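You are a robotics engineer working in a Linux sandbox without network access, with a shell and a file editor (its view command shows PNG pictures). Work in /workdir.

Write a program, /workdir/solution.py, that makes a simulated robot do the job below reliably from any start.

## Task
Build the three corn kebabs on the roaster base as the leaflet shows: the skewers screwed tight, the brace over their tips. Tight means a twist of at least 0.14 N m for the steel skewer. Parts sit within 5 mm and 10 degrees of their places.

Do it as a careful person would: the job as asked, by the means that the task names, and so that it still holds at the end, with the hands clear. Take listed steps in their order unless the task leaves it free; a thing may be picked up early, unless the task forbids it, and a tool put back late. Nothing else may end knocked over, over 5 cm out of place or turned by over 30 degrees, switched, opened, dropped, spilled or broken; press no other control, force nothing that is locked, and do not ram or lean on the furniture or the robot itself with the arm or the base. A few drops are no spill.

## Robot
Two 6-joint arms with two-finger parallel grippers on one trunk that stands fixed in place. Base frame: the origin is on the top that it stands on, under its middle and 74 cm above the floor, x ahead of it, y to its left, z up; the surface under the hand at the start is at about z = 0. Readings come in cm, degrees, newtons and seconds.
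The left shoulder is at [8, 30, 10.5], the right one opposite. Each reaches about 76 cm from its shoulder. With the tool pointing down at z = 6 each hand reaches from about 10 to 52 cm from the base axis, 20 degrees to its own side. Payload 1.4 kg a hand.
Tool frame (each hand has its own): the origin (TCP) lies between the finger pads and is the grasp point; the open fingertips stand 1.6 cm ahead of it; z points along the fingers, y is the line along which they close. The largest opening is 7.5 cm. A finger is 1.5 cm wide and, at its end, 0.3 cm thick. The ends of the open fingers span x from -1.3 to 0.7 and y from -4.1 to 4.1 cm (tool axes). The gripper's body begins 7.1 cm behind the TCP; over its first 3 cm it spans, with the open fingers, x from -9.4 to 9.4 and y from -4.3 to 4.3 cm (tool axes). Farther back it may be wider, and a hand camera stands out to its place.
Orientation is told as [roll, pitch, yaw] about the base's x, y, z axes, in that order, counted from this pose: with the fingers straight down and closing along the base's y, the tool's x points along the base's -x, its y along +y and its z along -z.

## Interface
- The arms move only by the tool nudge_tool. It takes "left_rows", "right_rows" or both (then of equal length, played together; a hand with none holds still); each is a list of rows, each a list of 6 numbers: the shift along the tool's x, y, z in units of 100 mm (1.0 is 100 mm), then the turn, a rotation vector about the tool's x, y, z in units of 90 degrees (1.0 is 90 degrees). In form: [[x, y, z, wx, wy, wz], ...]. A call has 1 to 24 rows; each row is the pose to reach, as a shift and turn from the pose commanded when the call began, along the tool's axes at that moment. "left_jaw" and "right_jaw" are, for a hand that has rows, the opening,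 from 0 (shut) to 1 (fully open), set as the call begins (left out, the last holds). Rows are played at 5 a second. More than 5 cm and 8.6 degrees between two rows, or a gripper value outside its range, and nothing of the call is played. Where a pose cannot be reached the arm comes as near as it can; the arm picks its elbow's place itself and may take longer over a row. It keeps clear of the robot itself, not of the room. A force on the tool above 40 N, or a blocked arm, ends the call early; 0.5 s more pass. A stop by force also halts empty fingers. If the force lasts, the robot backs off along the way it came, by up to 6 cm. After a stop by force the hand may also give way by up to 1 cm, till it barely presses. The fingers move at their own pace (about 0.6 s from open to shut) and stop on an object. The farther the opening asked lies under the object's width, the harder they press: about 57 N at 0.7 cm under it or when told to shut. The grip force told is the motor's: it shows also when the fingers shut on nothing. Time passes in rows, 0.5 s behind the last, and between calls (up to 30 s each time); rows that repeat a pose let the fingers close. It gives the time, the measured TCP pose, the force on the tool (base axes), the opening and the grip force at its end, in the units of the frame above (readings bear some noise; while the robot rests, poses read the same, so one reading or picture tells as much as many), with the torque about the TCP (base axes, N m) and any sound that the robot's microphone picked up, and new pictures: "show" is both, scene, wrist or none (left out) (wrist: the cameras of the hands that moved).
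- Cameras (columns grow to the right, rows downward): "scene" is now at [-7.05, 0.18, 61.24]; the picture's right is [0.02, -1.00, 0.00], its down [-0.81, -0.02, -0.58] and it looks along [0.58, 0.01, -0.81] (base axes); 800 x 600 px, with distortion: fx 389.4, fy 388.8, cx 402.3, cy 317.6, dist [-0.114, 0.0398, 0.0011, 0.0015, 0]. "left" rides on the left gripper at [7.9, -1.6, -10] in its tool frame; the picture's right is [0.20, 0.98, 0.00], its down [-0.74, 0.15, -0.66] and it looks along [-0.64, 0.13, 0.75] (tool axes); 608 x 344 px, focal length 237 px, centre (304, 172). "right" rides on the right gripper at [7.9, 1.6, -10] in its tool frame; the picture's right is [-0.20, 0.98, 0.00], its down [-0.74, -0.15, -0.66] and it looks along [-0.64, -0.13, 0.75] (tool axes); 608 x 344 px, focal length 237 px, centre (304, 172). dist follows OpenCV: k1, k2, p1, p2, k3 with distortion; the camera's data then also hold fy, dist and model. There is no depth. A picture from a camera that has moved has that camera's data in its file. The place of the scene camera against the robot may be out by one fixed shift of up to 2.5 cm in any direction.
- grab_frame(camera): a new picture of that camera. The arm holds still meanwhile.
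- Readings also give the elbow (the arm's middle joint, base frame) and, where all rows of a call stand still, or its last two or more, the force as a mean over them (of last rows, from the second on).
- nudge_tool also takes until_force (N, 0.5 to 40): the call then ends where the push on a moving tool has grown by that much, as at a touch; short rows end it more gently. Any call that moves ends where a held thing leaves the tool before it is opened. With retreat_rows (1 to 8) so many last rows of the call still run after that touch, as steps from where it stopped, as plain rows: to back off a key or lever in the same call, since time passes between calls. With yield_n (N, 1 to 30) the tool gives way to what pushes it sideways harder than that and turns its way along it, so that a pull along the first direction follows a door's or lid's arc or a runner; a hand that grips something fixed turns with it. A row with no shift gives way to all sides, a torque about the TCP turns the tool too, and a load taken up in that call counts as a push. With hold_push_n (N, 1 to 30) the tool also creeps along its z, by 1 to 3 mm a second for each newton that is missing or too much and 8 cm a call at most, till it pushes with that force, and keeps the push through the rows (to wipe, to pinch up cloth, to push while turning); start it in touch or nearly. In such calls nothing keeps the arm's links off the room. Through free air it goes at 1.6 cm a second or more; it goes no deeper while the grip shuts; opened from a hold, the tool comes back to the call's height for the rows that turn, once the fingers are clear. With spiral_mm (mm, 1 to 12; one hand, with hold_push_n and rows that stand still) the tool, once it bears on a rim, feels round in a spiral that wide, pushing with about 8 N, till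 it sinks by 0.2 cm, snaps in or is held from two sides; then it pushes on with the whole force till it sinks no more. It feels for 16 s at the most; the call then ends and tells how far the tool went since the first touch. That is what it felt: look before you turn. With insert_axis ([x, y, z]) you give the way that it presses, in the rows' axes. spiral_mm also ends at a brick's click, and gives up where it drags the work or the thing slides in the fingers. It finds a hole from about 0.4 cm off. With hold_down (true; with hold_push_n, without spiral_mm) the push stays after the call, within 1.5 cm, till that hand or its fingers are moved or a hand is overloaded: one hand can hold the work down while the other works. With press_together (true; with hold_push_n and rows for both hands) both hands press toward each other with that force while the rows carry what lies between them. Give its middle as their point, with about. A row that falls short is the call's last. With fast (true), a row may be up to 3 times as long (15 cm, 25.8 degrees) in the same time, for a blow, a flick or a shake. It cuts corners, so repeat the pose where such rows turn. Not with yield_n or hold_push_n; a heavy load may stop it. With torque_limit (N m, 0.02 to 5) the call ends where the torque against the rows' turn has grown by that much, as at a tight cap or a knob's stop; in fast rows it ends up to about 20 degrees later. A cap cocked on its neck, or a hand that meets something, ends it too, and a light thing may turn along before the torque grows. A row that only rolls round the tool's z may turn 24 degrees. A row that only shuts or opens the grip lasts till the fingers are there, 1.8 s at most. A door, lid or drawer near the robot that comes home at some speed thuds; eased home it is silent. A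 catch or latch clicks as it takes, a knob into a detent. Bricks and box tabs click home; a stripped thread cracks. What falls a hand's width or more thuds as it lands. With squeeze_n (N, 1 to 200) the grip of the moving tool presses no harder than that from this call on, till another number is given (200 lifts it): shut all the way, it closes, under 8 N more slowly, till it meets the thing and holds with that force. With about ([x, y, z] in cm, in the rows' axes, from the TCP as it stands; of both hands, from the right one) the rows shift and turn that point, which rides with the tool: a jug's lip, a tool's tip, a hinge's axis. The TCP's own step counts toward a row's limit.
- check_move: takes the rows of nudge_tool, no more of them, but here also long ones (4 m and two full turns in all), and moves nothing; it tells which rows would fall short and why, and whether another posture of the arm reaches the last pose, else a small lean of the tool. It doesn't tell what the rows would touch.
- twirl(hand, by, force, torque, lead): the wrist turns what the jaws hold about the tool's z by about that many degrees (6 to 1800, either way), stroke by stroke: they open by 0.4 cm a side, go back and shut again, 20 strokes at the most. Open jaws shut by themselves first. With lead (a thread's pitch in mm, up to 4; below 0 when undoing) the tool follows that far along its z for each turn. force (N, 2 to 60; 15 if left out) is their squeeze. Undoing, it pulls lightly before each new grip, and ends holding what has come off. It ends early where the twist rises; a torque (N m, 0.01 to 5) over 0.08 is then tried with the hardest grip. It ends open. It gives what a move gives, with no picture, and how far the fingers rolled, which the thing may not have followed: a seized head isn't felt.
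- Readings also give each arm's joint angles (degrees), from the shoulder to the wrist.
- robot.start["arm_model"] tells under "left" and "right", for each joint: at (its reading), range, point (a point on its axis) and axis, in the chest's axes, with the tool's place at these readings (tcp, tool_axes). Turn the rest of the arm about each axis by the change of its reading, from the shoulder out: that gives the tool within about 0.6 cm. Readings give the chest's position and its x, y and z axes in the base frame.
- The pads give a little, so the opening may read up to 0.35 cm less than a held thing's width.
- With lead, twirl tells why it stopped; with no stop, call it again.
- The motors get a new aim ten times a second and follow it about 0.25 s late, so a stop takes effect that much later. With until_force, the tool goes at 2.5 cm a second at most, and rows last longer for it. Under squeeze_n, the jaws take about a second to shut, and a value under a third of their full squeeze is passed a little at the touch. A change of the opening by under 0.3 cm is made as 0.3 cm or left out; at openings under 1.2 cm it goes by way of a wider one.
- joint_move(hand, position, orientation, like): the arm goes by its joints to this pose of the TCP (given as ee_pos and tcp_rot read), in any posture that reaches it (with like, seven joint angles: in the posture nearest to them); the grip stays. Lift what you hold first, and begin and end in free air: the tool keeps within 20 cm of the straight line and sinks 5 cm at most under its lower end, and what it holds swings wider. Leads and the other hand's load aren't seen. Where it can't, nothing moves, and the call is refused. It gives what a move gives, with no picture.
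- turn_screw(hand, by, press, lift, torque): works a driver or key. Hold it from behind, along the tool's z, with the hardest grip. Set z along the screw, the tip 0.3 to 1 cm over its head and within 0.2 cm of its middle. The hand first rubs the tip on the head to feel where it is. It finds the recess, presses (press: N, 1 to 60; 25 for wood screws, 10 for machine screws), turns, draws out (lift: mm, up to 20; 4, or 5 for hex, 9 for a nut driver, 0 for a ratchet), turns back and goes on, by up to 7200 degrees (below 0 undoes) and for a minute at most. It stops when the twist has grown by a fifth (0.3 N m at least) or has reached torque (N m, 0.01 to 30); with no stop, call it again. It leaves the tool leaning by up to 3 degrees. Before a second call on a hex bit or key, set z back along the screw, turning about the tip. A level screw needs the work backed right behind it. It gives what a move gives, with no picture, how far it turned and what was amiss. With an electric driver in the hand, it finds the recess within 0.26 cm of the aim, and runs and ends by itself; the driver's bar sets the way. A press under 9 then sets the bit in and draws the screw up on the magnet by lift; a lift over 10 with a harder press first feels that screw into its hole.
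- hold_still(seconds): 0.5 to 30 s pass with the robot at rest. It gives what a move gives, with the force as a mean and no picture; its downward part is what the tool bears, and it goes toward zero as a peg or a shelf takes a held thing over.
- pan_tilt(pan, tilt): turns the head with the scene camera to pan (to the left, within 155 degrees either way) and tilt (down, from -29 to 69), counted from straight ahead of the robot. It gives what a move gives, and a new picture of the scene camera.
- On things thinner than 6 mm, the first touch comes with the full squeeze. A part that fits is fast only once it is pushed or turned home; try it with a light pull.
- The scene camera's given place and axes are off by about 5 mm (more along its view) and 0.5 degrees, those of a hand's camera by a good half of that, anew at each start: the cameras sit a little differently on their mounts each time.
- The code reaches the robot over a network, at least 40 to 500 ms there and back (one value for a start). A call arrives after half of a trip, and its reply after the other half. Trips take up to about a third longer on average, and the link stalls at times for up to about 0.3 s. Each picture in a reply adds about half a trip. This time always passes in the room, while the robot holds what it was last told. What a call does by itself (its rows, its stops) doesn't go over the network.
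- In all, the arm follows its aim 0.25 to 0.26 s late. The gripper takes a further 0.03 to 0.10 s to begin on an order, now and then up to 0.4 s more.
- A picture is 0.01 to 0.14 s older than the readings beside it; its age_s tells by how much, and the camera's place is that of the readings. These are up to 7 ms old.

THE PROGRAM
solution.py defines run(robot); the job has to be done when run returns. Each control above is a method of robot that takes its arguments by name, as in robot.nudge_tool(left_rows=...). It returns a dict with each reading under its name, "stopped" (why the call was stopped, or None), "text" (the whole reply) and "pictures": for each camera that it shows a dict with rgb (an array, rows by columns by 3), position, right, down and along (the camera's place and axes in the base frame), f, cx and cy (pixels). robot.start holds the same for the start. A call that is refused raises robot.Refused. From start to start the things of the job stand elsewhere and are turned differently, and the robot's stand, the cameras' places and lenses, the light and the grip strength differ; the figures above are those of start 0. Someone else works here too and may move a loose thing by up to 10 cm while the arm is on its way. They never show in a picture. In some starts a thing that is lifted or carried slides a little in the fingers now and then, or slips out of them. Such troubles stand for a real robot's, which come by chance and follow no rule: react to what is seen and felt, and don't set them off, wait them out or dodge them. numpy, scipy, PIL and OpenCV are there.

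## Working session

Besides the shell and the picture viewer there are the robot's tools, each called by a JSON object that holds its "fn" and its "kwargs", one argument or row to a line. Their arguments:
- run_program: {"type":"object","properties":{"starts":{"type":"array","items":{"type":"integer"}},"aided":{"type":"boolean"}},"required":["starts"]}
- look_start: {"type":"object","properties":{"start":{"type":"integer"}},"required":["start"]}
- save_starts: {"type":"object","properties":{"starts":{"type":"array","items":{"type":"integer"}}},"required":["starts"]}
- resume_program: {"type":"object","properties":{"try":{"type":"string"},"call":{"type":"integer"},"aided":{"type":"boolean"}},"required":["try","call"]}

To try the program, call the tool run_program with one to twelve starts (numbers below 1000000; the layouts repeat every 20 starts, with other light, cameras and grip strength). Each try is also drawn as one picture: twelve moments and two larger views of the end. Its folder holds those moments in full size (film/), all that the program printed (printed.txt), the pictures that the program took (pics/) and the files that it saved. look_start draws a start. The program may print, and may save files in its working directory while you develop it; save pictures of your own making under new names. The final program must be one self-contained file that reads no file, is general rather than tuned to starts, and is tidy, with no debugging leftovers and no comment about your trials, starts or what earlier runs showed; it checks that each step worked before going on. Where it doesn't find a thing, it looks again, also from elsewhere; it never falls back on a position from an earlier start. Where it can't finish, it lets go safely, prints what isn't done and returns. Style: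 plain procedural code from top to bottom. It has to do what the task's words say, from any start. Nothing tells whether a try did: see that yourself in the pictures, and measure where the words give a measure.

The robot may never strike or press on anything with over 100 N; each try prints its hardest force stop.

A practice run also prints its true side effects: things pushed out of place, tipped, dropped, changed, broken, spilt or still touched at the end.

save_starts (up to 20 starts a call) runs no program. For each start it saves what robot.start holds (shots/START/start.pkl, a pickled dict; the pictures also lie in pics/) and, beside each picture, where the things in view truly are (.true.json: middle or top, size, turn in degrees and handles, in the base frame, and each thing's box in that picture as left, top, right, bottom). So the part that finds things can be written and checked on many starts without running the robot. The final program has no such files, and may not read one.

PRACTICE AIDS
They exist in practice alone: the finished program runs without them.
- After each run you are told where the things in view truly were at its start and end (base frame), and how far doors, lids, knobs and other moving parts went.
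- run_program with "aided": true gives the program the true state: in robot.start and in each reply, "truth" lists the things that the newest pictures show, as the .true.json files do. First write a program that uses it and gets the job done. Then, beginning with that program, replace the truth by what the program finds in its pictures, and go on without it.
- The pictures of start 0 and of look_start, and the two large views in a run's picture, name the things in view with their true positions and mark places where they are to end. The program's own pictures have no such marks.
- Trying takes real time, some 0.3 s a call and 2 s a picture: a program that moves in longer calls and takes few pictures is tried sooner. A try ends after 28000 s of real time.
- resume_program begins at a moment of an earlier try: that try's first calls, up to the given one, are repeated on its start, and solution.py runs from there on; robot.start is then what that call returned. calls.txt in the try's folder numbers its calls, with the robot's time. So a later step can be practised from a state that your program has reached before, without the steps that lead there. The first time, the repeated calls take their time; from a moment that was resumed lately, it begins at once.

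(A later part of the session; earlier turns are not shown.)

View /workdir/w/leaf0.png

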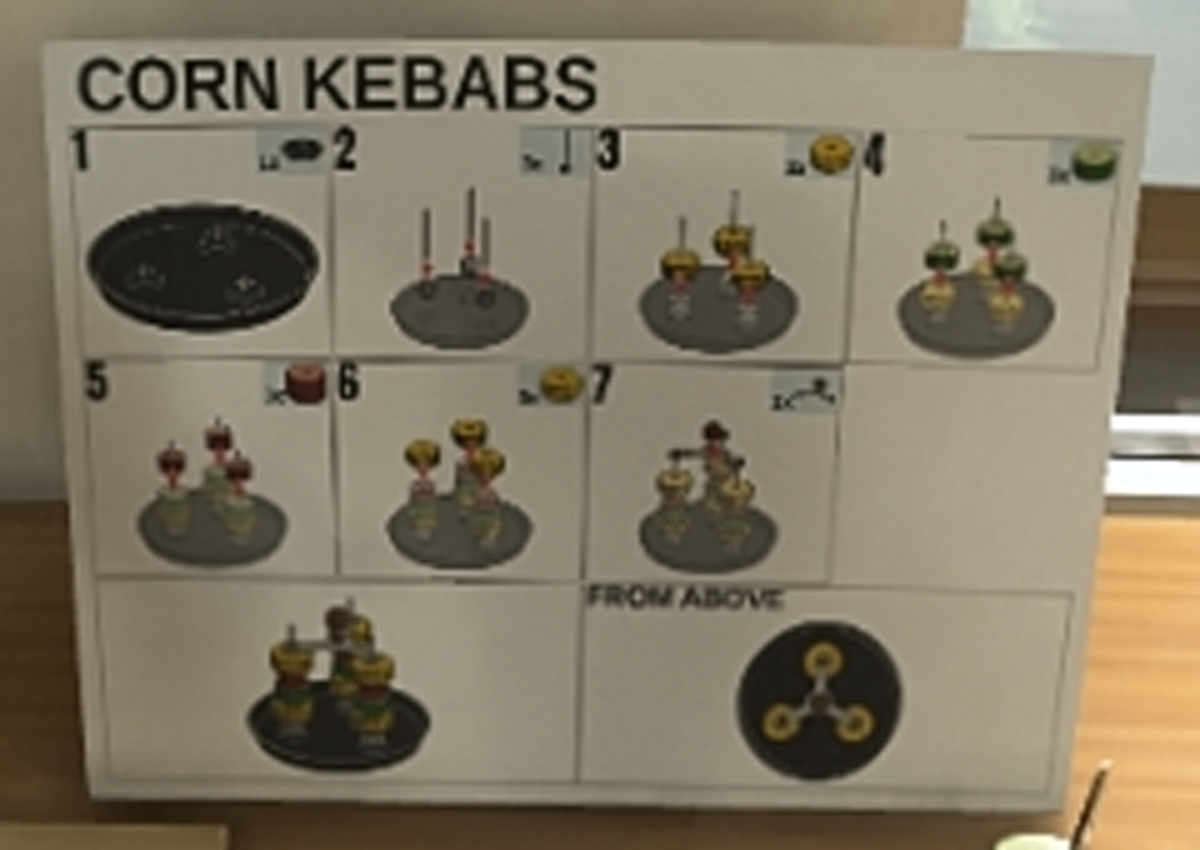

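View /workdir/w/m0.png

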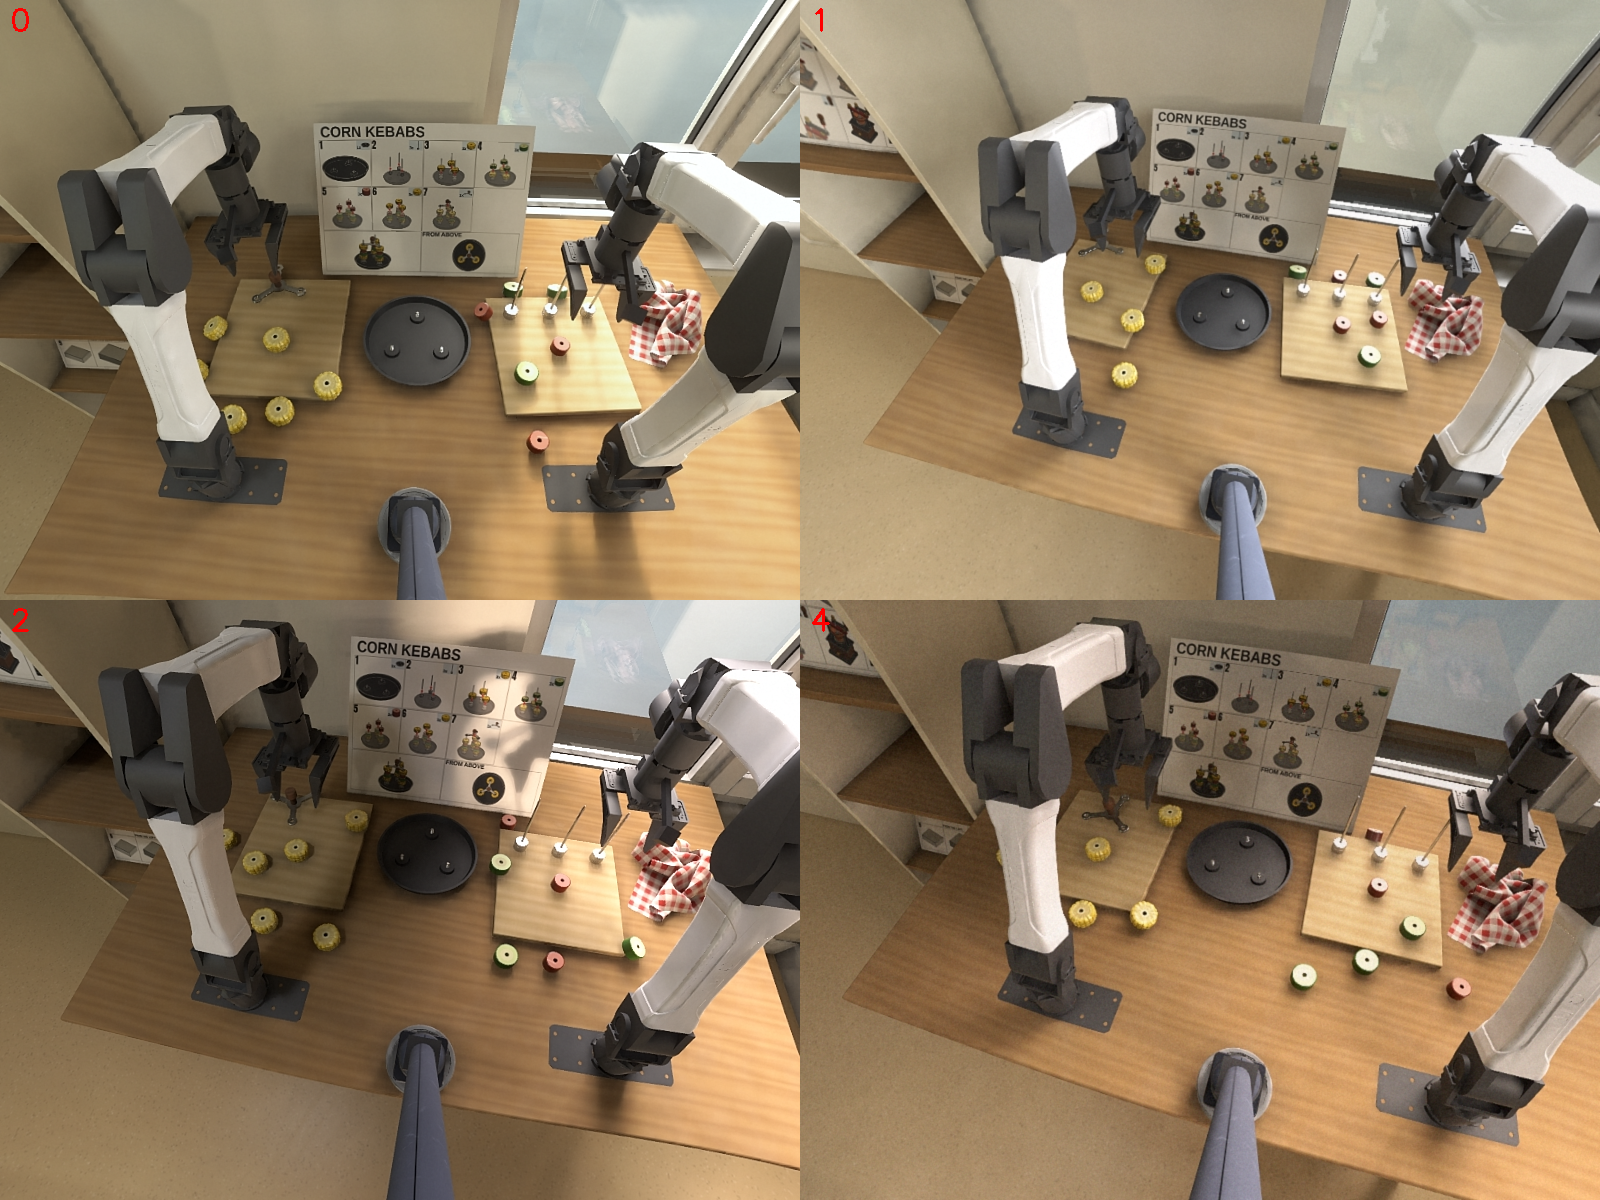

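View /workdir/w/m1.png

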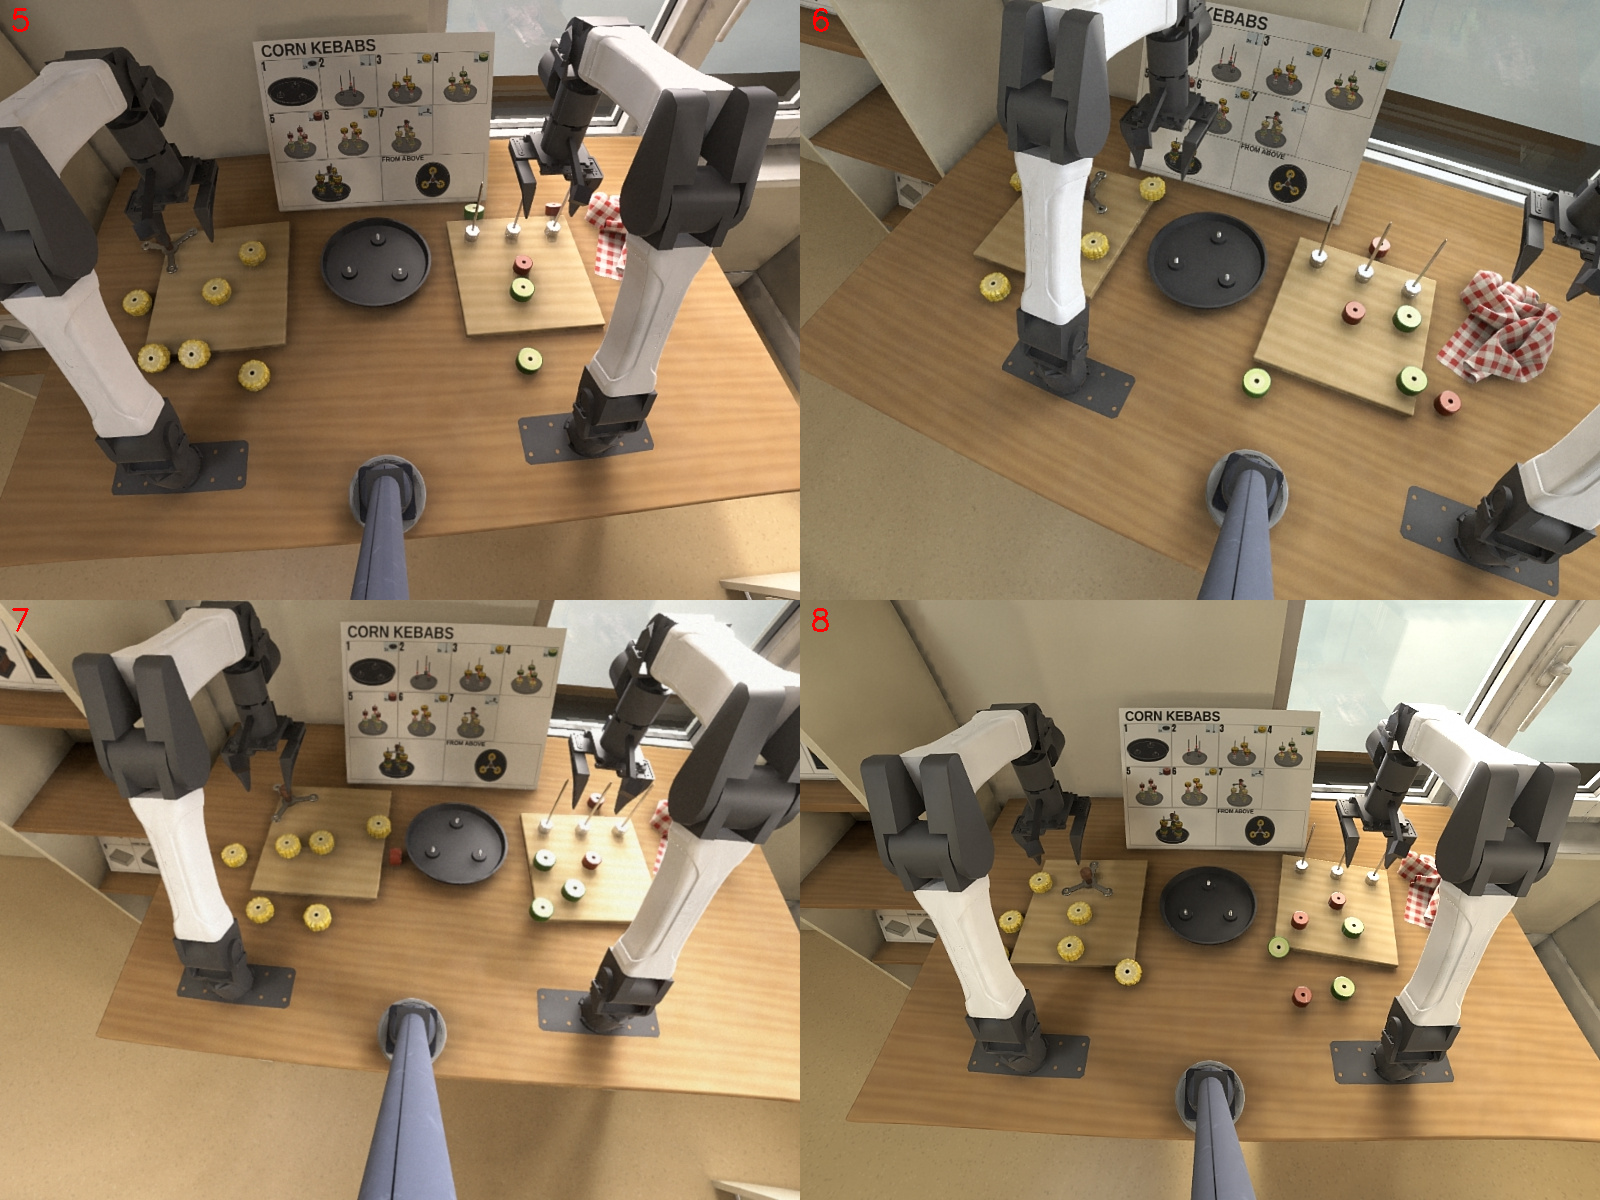

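View /workdir/w/m2.png

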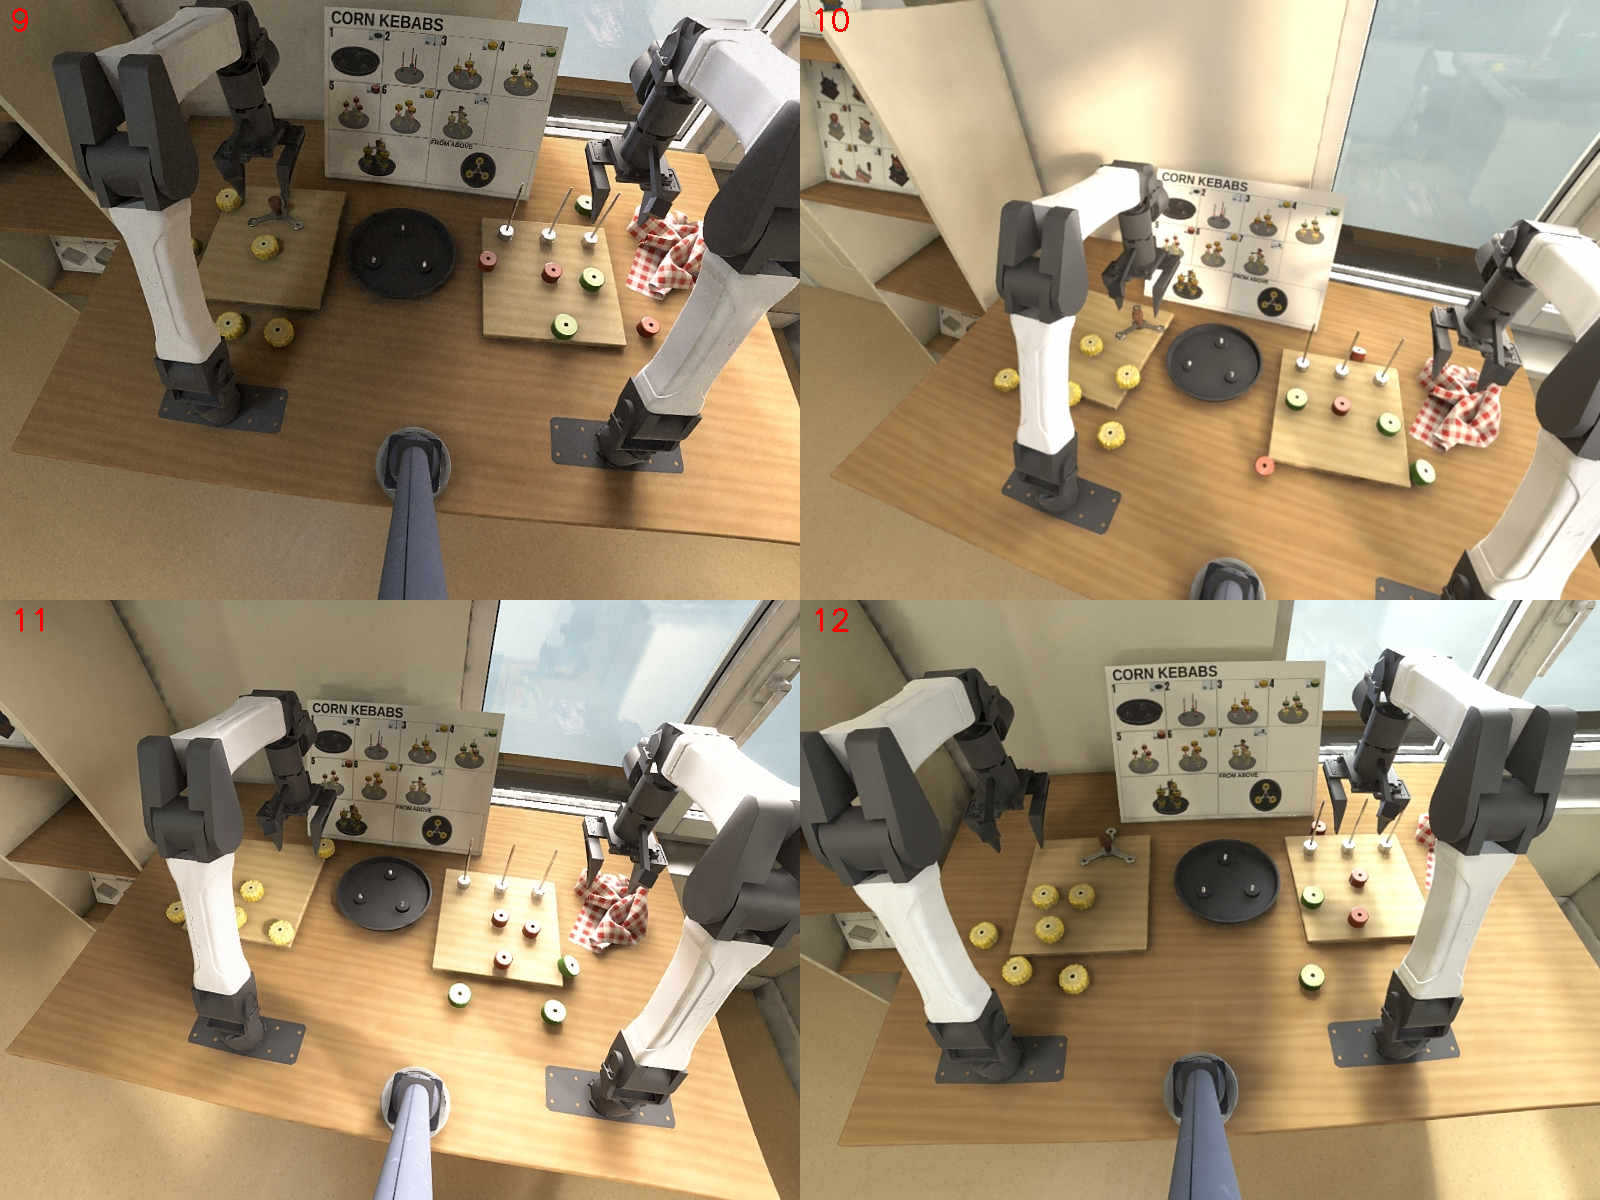

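View /workdir/w/m3.png

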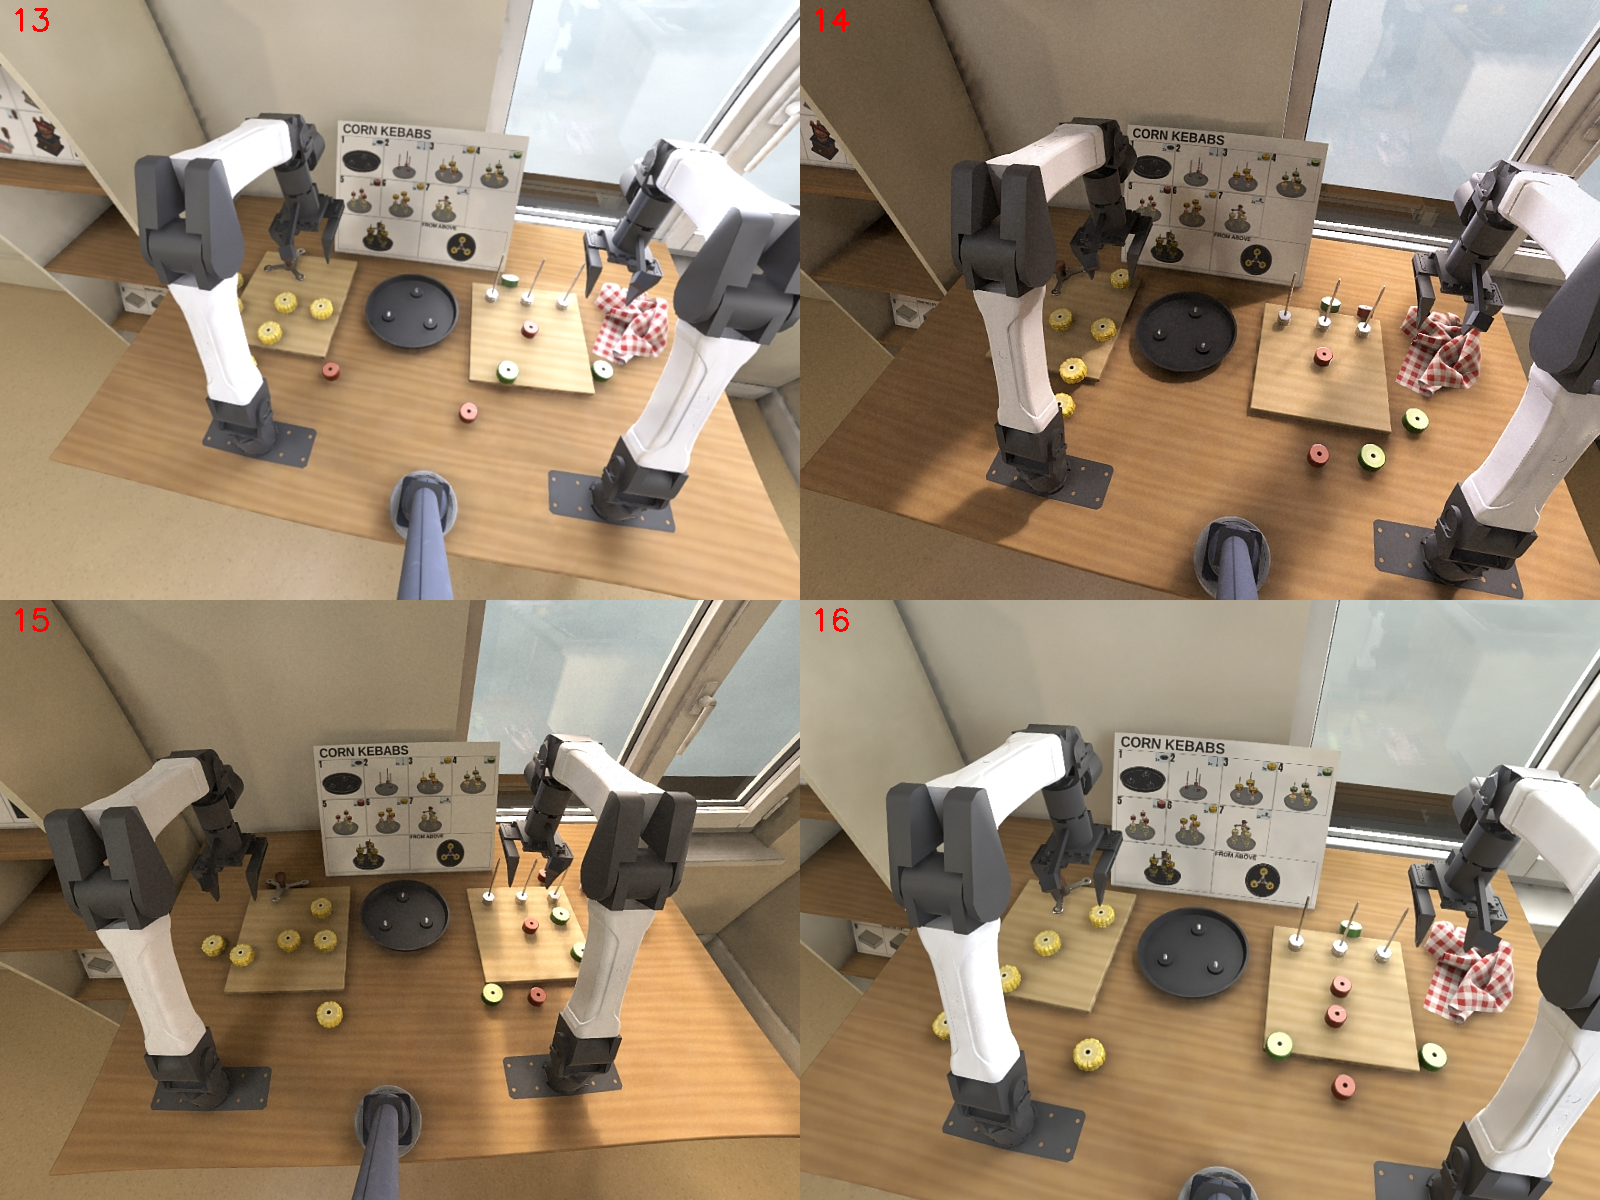

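View /workdir/w/m4.png

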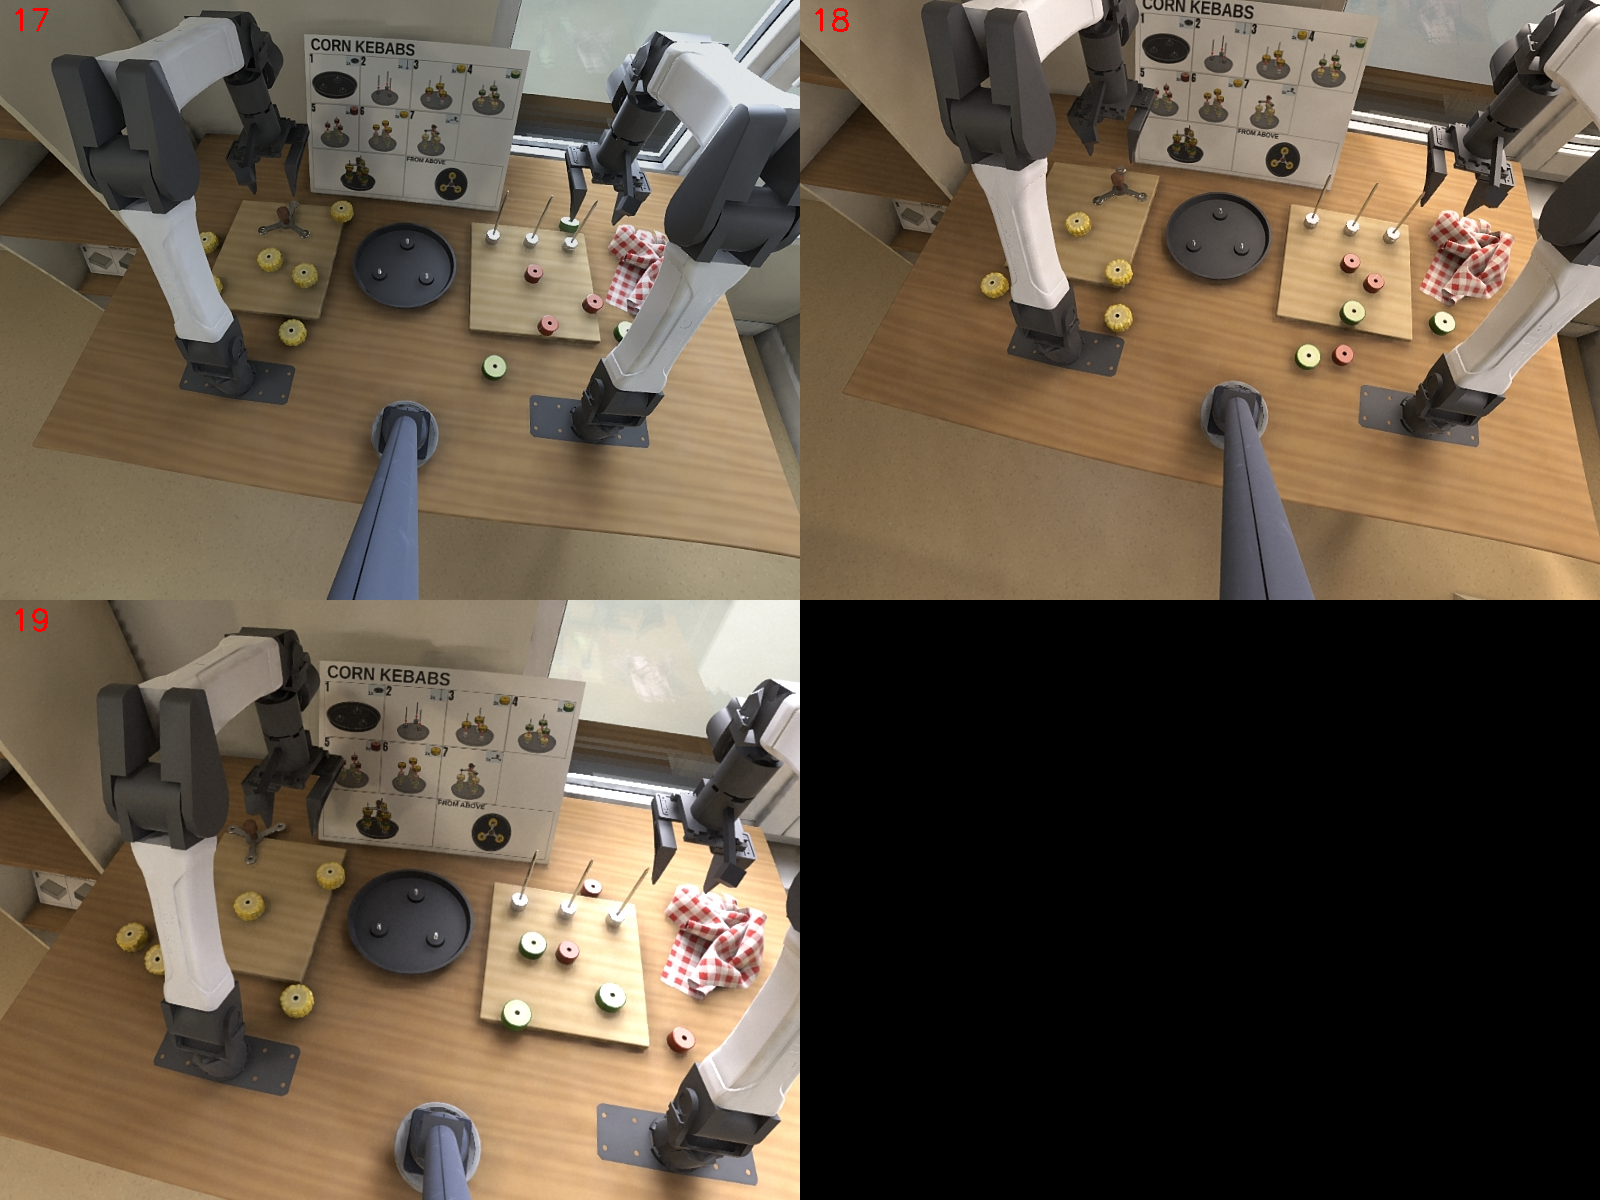

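```bash
cd /workdir; python3 - <<'E'
import json,pickle
S=[0,1,2,4,5,6,7,8,9,10,11,12,13,14,15,16,17,18,19]
for s in S:
    T={}
    for c in ['scene','left','right']:
        for a in json.load(open(f'shots/{s}/pics/000_{c}.true.json'))['things']:
            T[(a['name'],tuple(a['centre']))]=a
    d=pickle.load(open(f'shots/{s}/start.pkl','rb'))
    out=f"{s}: "
    last=None
    for k in sorted(T):
        a=T[k]
        n=a['name'].split()[0][:4] if a['name']!='skewer brace' else 'brace'
        if n!=last: out+=' '+n.upper()
        last=n
        out+=' %.0f,%.0f'%tuple(a['centre'][:2])+(f"/t{a['tilt']}" if a['tilt'] else '')+(f"/y{a['yaw']:.0f}" if n in('roas','brace') else '')
    print(out, d['left_ee_pos'], d['right_ee_pos'], d['head pan, tilt'], d['pictures']['scene']['position'])
E
```

```text
0:  CORN 15,31 17,23 22,15 24,40/t18 31,26 33,39/t25 ROAS 32,-0/y-91 SAUS 13,-20 30,-27 38,-13/t37 BRACE 46,29/y-77 STEE 38,-18 38,-26 ZUCC 25,-19 44,-29/t30 44,-20/t21 [39.7, 29.66, 12.0] [30.39, -29.67, 12.55] [1.2, 54.3] [-7.05  0.18 61.24]
1:  CORN 18,23 29,25 35,36 36,49/t23 45,25 ROAS 36,7/y-91 SAUS 36,-17 39,-25 51,-17 BRACE 51,40/y-76 STEE 44,-9 44,-17 45,-24 ZUCC 30,-22 50,-8/t22 52,-26 [39.78, 29.65, 11.76] [39.66, -29.67, 12.25] [11.9, 54.4] [-7.26  1.84 61.21]
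2:  CORN 18,19 19,32 30,37 34,30 36,47 44,20 ROAS 39,5/y-92 SAUS 20,-20 36,-22 50,-11 BRACE 48,37/y-16 STEE 44,-22 44,-14 ZUCC 20,-12 25,-35/t24 38,-10 [39.6, 29.69, 11.71] [39.63, -29.64, 12.21] [10.2, 62.4] [-8.42  1.36 60.06]
4:  CORN 21,32 23,21/t20 29,52 34,35 38,50 46,24 ROAS 40,8/y-94 SAUS 24,-32 40,-17 53,-16/t35 BRACE 46,37/y-99 STEE 48,-17 48,-9 ZUCC 20,-7 25,-16 33,-24 [39.66, 29.63, 11.73] [39.79, -29.65, 12.22] [15.5, 58.9] [-8.03  2.2  60.54]
5:  CORN 19,20 23,36/t29 23,30/t29 35,42 35,27 43,22 ROAS 40,-0/y-98 SAUS 36,-26 50,-36/t33 BRACE 47,40/y-14 STEE 44,-34 44,-26 44,-19 ZUCC 18,-24 31,-25 50,-20/t21 [39.65, 29.71, 11.79] [39.66, -29.64, 12.32] [-5.0, 59.9] [-7.93 -0.71 60.39]
6:  CORN 14,49 27,37 29,45 37,58/t20 43,34 ROAS 33,18/y-90 SAUS 22,-23 31,-6 47,-8 BRACE 40,45/y-90 STEE 39,-14 39,-6 39,1 ZUCC 15,4 23,-17 33,-15 [39.76, 29.64, 11.76] [39.55, -29.71, 12.26] [22.5, 60.1] [-8.54  3.09 60.37]
7:  CORN 19,18 19,29 31,37 33,26 34,20 39,9 ROAS 38,-6/y-90 SAUS 33,6/t90 35,-32 52,-36 BRACE 47,30/y-47 STEE 42,-24 43,-32 ZUCC 23,-21 28,-28 34,-23 [39.76, 29.66, 11.61] [39.71, -29.68, 12.26] [4.9, 63.3] [-8.46  0.65 59.93]
8:  CORN 21,15/t19 24,41 25,26 32,41 33,26 41,37 ROAS 37,1/y-90 SAUS 17,-16 33,-18 38,-26 BRACE 44,26/y-90 STEE 46,-27 47,-20 ZUCC 19,-24 27,-13/t34 31,-28 [39.52, 29.67, 11.77] [39.65, -29.68, 12.23] [0.8, 54.6] [-7.1   0.13 61.18]
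9:  CORN 18,24 19,32 34,46 34,30 45,41 ROAS 37,6/y-89 SAUS 26,-38 34,-21 35,-10 BRACE 45,30/y-90 STEE 42,-13 42,-21 42,-29 ZUCC 24,-23 34,-28 53,-30 [39.7, 29.67, 10.63] [39.62, -29.56, 12.19] [6.0, 62.3] [-8.31  0.8  60.07]
10:  CORN 18,26 22,52 23,38/t25 30,28 35,39 43,52/t19 ROAS 40,14/y-91 SAUS 21,-1/t24 36,-12 50,-15/t24 BRACE 45,33/y-60 STEE 43,-4 44,-12 ZUCC 27,-27/t19 34,-21 35,-4 [39.8, 29.66, 11.87] [39.7, -29.64, 12.16] [18.1, 46.0] [-6.46  3.11 62.6 ]
11:  CORN 26,30 27,41 27,55 34,40 49,28 ROAS 40,12/y-93 SAUS 27,-12 34,-18 36,-12 BRACE 38,52/t10/y-110 STEE 44,-19 44,-12 44,-4 ZUCC 18,-22 19,-5 28,-24/t28 [39.84, 29.64, 11.66] [39.59, -29.66, 12.25] [10.1, 55.3] [-7.33  1.55 61.08]
12:  CORN 18,20 20,30 28,25 28,37 34,20 35,27 ROAS 38,-7/y-91 SAUS 27,-29 36,-32 50,-27 BRACE 48,16/y-90 STEE 44,-39 44,-32 44,-24 ZUCC 17,-19 32,-22 [39.59, 29.69, 11.71] [39.61, -29.65, 12.21] [-2.9, 56.9] [-7.45 -0.43 60.83]
13:  CORN 26,35 31,47 34,27 34,35 40,51 ROAS 38,8/y-93 SAUS 17,-6 21,21 36,-17 BRACE 48,39/y-100 STEE 44,-9 44,-17 45,-24 ZUCC 26,-12 30,-31 50,-13/t26 [39.87, 29.67, 12.18] [39.77, -29.67, 12.14] [10.8, 53.8] [-7.14  1.7  61.31]
14:  CORN 17,32 24,33 34,31 34,40 36,56 48,32 ROAS 38,15/y-99 SAUS 17,-11 36,-12 50,-20/t32 BRACE 48,45/y-143 STEE 44,-12 44,-4 ZUCC 19,-20 27,-28 50,-13/t20 [39.66, 29.62, 11.89] [39.32, -29.68, 12.47] [11.4, 49.8] [-6.62  1.89 61.96]
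15:  CORN 18,10 31,29 34,12 34,20 35,37 43,14 ROAS 41,-5/y-88 SAUS 20,-29 36,-32 52,-40 BRACE 50,24/t16/y83 STEE 44,-32 44,-24 ZUCC 21,-20 29,-41 38,-39 [39.88, 29.67, 11.35] [39.89, -29.72, 12.2] [-2.6, 52.1] [-6.75 -0.42 61.58]
16:  CORN 17,22 18,47 27,40 30,53 36,36 44,28 ROAS 39,10/y-91 SAUS 19,-16 30,-15 35,-16 BRACE 50,40/y-19 STEE 43,-16 43,-8 ZUCC 23,-6 25,-30 49,-18/t26 [39.68, 29.66, 11.89] [39.27, -29.68, 12.48] [9.6, 49.0] [-6.48  1.62 62.09]
17:  CORN 15,22 22,40 27,22 29,30 33,46 43,18 ROAS 32,4/y-89 SAUS 22,-23 27,-32 33,-21 BRACE 41,30/y-90 STEE 40,-13 41,-21 ZUCC 13,-14 23,-38 47,-29/t21 [39.22, 29.62, 11.81] [39.56, -29.35, 12.23] [7.0, 63.5] [-8.53  0.91 59.9 ]
18:  CORN 13,22 14,47 21,24 29,35 30,48/t27 ROAS 33,8/y-83 SAUS 14,-16 28,-21 31,-16 BRACE 41,30/y-74 STEE 39,-24 39,-16 39,-9 ZUCC 12,-11 21,-17 23,-34 [39.64, 29.67, 11.83] [39.72, -29.66, 12.33] [12.2, 66.6] [-9.16  1.48 59.51]
19:  CORN 16,22 17,45/t24 21,52 29,35 32,46 38,24 ROAS 33,9/y-90 SAUS 20,-32 30,-15 45,-20 BRACE 43,40/y104 STEE 38,-16 38,-8 ZUCC 19,-8 24,-22 31,-10 [39.68, 29.66, 11.83] [39.53, -29.63, 12.31] [11.0, 55.6] [-7.4   1.68 61.02]
```

```bash
cd /workdir; cat > w/lib0.py <<'E'
import time, pickle
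import numpy as np, cv2
from scipy.spatial.transform import Rotation as Rot
R0=np.diag([-1.,1,-1])
def rpy(r,p,y): return Rot.from_euler('xyz',[r,p,y],degrees=True).as_matrix()@R0
LOG=[]
class S: pass
st=S()
def pose(rep,h): return np.array(rep[h+'_ee_pos']), rpy(*rep[h+'_tcp_rot'])
def init(robot):
    st.r=robot; st.last=robot.start
    st.cmd={h:pose(robot.start,h) for h in ('left','right')}
    LOG.append(('start',robot.start))
def rows_to(h,p,R,step=4.0,astep=8.0):
    p0,Ra=st.cmd[h]
    d=Ra.T@(np.array(p,float)-p0); w=Rot.from_matrix(Ra.T@R).as_rotvec(degrees=True)
    n=int(max(1,np.ceil(np.linalg.norm(d)/step),np.ceil(np.linalg.norm(w)/astep)))
    return [list(d*k/n/10)+list(w*k/n/90) for k in range(1,n+1)]
def move(h,p,R,show='none',tag='',step=4.0,astep=8.0,hold=0,**kw):
    rows=rows_to(h,p,R,step,astep)
    if len(rows)+hold>24:
        p0,Ra=st.cmd[h]
        w=Rot.from_matrix(Ra.T@R).as_rotvec()
        move(h,(p0+p)/2,Ra@Rot.from_rotvec(w/2).as_matrix(),step=step,astep=astep)
        rows=rows_to(h,p,R,step,astep)
    rows+=[rows[-1]]*hold
    rep=st.r.nudge_tool(**{h+'_rows':[[float(x) for x in r] for r in rows]},show=show,**kw)
    st.cmd[h]=(np.array(p,float),R); st.last=rep
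    q,Q=pose(rep,h)
    print(tag,h,'t',rep['time'],'cmd',np.round(p,2),'err',np.round(q-p,2),np.round(Rot.from_matrix(Q@R.T).as_rotvec(degrees=True),1),'F',rep[h+'_ft_force'],'T',rep[h+'_wrist_torque'],'w',rep[h+'_width'],rep['stopped'] or '')
    LOG.append((tag,rep))
    return rep
def dump(): pickle.dump(LOG,open('log.pkl','wb'))
E
cat > w/e1.py <<'E'
def run(robot):
    init(robot)
    print(robot.start['truth'][:2])
    for h in ('right','left'):
        p,R=st.cmd[h]; move(h,p+[0,0,10],R)
    r=robot.grab_frame(camera='scene'); print(r.keys()); print(r['text'][:300]); LOG.append(('scene',r))
    r=move('right',[36,-26,21],rpy(0,0,0),show='wrist')
    print(r['text'])
    move('right',[30,-22,21],rpy(0,-30,0),show='wrist')
    move('right',[31,-22,10],rpy(0,-30,0),show='wrist')
    move('right',[35,-22.3,7],rpy(0,-20,0),show='wrist')
    move('right',[30,-22.3,12],rpy(0,-20,0))
    move('right',[30,-22.3,21],rpy(0,0,0))
    move('right',[32,0,21],rpy(0,0,45),show='wrist')
    move('right',[32,0,7],rpy(0,0,45),show='wrist')
    move('right',[30,0,6],rpy(0,-30,45),show='wrist')
    move('right',[30,0,21],rpy(0,0,45))
    move('right',[25,-28,21],rpy(0,0,0))
    move('left',[45,29,8],rpy(0,0,0),show='wrist')
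    move('left',[42,29,6],rpy(0,-30,0),show='wrist')
    move('left',[30.7,25.7,10],rpy(0,0,0))
    move('left',[30.7,25.7,4],rpy(0,0,0),show='wrist')
    move('left',[30.7,25.7,20],rpy(0,0,0))
    move('left',[42,10,18],rpy(0,-45,-20),show='wrist')
    move('left',[42,0,18],rpy(0,-45,-20),show='wrist')
    dump()
E
cat w/lib0.py w/e1.py > solution.py
```

```text
(no output)
```

{"fn": "run_program", "kwargs": {
  "starts": [0],
  "aided": true
}}

```text
start 0: the program ran to its end; ended at 36 s after 21 calls; force stops 1, the hardest at 40 N; side effects: none; picture: runs/002_start0/film.png
truly, at the start (base frame, cm): roaster base middle [32.3, -0.3, 1.2], turned -91.0 degrees; corn wheel middle [17.2, 22.6, 1.1], turned -91.0 degrees; corn wheel middle [23.6, 39.6, 1.8], turned 86.0 degrees; corn wheel middle [33.3, 38.7, 2.0], turned 150.0 degrees; zucchini round middle [24.8, -19.4, 2.1], turned -102.0 degrees; zucchini round middle [44.3, -19.9, 1.5], turned 102.0 degrees; zucchini round middle [44.0, -29.1, 1.7], turned -16.0 degrees; sausage round middle [38.4, -13.2, 1.7], turned -8.0 degrees; sausage round middle [30.4, -26.6, 2.2], turned -87.0 degrees; sausage round middle [12.9, -19.8, 1.0], turned -147.0 degrees; corn wheel middle [15.4, 30.6, 1.1], turned -167.0 degrees; corn wheel middle [30.7, 25.7, 2.3], turned -90.0 degrees; corn wheel middle [21.6, 14.8, 2.3], turned -99.0 degrees; skewer brace middle [45.9, 28.9, 3.2], turned -77.0 degrees; steel skewer middle [38.1, -18.4, 8.0], turned -87.0 degrees; steel skewer middle [38.4, -26.2, 8.0], turned -87.0 degrees
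truly, at the end (base frame, cm): roaster base middle [32.3, -0.3, 1.2], turned -91.0 degrees; corn wheel middle [17.2, 22.6, 1.1], turned -91.0 degrees; corn wheel middle [23.6, 39.6, 1.8], turned 86.0 degrees; corn wheel middle [33.3, 38.7, 2.0], turned 150.0 degrees; zucchini round middle [24.8, -19.4, 2.1], turned -102.0 degrees; zucchini round middle [44.3, -20.0, 1.5], turned 102.0 degrees; zucchini round middle [44.0, -29.1, 1.7], turned -15.0 degrees; sausage round middle [38.4, -13.2, 1.7], turned -8.0 degrees; sausage round middle [30.0, -26.6, 2.2], turned -84.0 degrees; sausage round middle [12.9, -19.8, 1.0], turned -147.0 degrees; corn wheel middle [15.4, 30.6, 1.1], turned -167.0 degrees; corn wheel middle [30.7, 25.7, 2.3], turned -90.0 degrees; corn wheel middle [21.6, 14.8, 2.3], turned -99.0 degrees; skewer brace middle [38.4, 27.8, 3.2], turned -62.0 degrees; steel skewer middle [38.0, -18.5, 8.0], turned -91.0 degrees; steel skewer middle [38.4, -26.2, 8.0], turned -87.0 degrees
4, 0.0, 78.0, 85.8, 89.8, 6.7]
right_elbow: [15.4, -28.89, 35.8]
right joints allow a turn about the tool's z of: [110.0, -130.0]
chest position: [0.02, 0.0, 10.51]
chest axes: [[1.0, 0.0, 0.0], [0.0, 1.0, 0.0], [0.0, 0.0, 1.0]]
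head pan, tilt: [1.2, 54.3]
 right t 6.2 cmd [ 30 -22  21] err [ 0.19  0.2  -4.92] [0.2 0.1 0.2] F [0.8, 0.1, 0.1] T [0.0, 0.04, 0.07] w 7.49 
 right t 7.9 cmd [ 31 -22  10] err [ 0.15  0.24 -4.66] [ 0.2 -0.4  0. ] F [0.2, 0.9, 1.0] T [0.01, 0.04, -0.03] w 7.49 
 right t 9.4 cmd [ 35.  -22.3   7. ] err [ 1.08  0.86 -4.09] [ 1.7 -3.4  0.3] F [-3.5, 1.5, 5.2] T [-0.21, -0.02, -0.1] w 7.49 
 right t 10.9 cmd [ 30.  -22.3  12. ] err [ 0.01  0.01 -5.23] [ 0.1 -0.2  0. ] F [-1.5, -1.4, -1.6] T [0.04, -0.01, -0.03] w 7.49 
 right t 12.4 cmd [ 30.  -22.3  21. ] err [-0.07 -0.14 -5.14] [-0.3 -0.6  0.1] F [-1.5, -0.2, -2.0] T [0.0, -0.05, -0.07] w 7.49 
 right t 14.1 cmd [32  0 21] err [-1.06 -8.68 -5.06] [  0.4  -0.4 -18. ] F [-1.7, -2.1, -1.9] T [0.03, -0.04, 0.0] w 7.49 
 right t 16.0 cmd [32  0  7] err [-0.68 -8.38 -3.18] [  1.9  -0.4 -17.6] F [1.7, 0.6, 14.3] T [0.36, 0.22, 0.0] w 7.49 
 right t 17.9 cmd [30  0  6] err [ 0.46 -8.53 -2.49] [  0.8  -3.1 -17.5] F [-6.4, -10.2, 22.3] T [0.61, 0.35, 0.39] w 7.42 
 right t 19.9 cmd [30  0 21] err [-1.15 -8.5  -5.23] [ -0.1  -0.6 -17.4] F [-3.1, -2.1, -1.5] T [0.01, 0.04, 0.0] w 7.49 
 right t 22.4 cmd [ 25 -28  21] err [-8.57 -5.62 -5.74] [ -0.3  -0.7 -17.5] F [0.5, -0.1, 1.0] T [-0.03, 0.0, -0.03] w 7.49 
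 left t 24.4 cmd [45 29  8] err [-0.44  0.43 -4.91] [-0.2 -0.5 -0.2] F [2.0, 0.4, 1.0] T [-0.01, 0.02, -0.02] w 7.49 stopped in row 4 (left hand): the force on the tool passed its limit at 40 N (the readings are from after the stop); the commanded pose is now the measured one
 left t 26.2 cmd [42 29  6] err [ 1.57  0.48 -2.78] [-0.6 -5.8 -0.1] F [-1.5, 0.4, 9.0] T [-0.28, 0.01, -0.07] w 7.49 
 left t 28.1 cmd [30.7 25.7 10. ] err [-0.48  0.43 -5.29] [-0.  -0.7 -0.1] F [0.7, -0.1, 0.5] T [0.04, 0.0, 0.0] w 7.49 
 left t 29.4 cmd [30.7 25.7  4. ] err [-0.41  0.42 -1.51] [ 0.5 -1.6  0. ] F [-0.1, -2.3, 29.7] T [0.88, 0.16, 0.03] w 7.49 
 left t 31.3 cmd [30.7 25.7 20. ] err [-0.65  0.82 -5.28] [ 0.5 -0.2 -0.2] F [0.0, -1.4, -1.1] T [-0.01, -0.03, 0.04] w 7.49 
 left t 33.6 cmd [42 10 18] err [-0.62  0.3  -4.76] [-0.3 -0.6  0.2] F [2.9, -2.0, 2.0] T [0.0, 0.07, 0.02] w 7.49 
 left t 35.3 cmd [42  0 18] err [-0.54  0.39 -4.99] [-0.1 -0.7 -0.1] F [-2.6, 2.0, -2.1] T [-0.01, -0.02, -0.02] w 7.49
```

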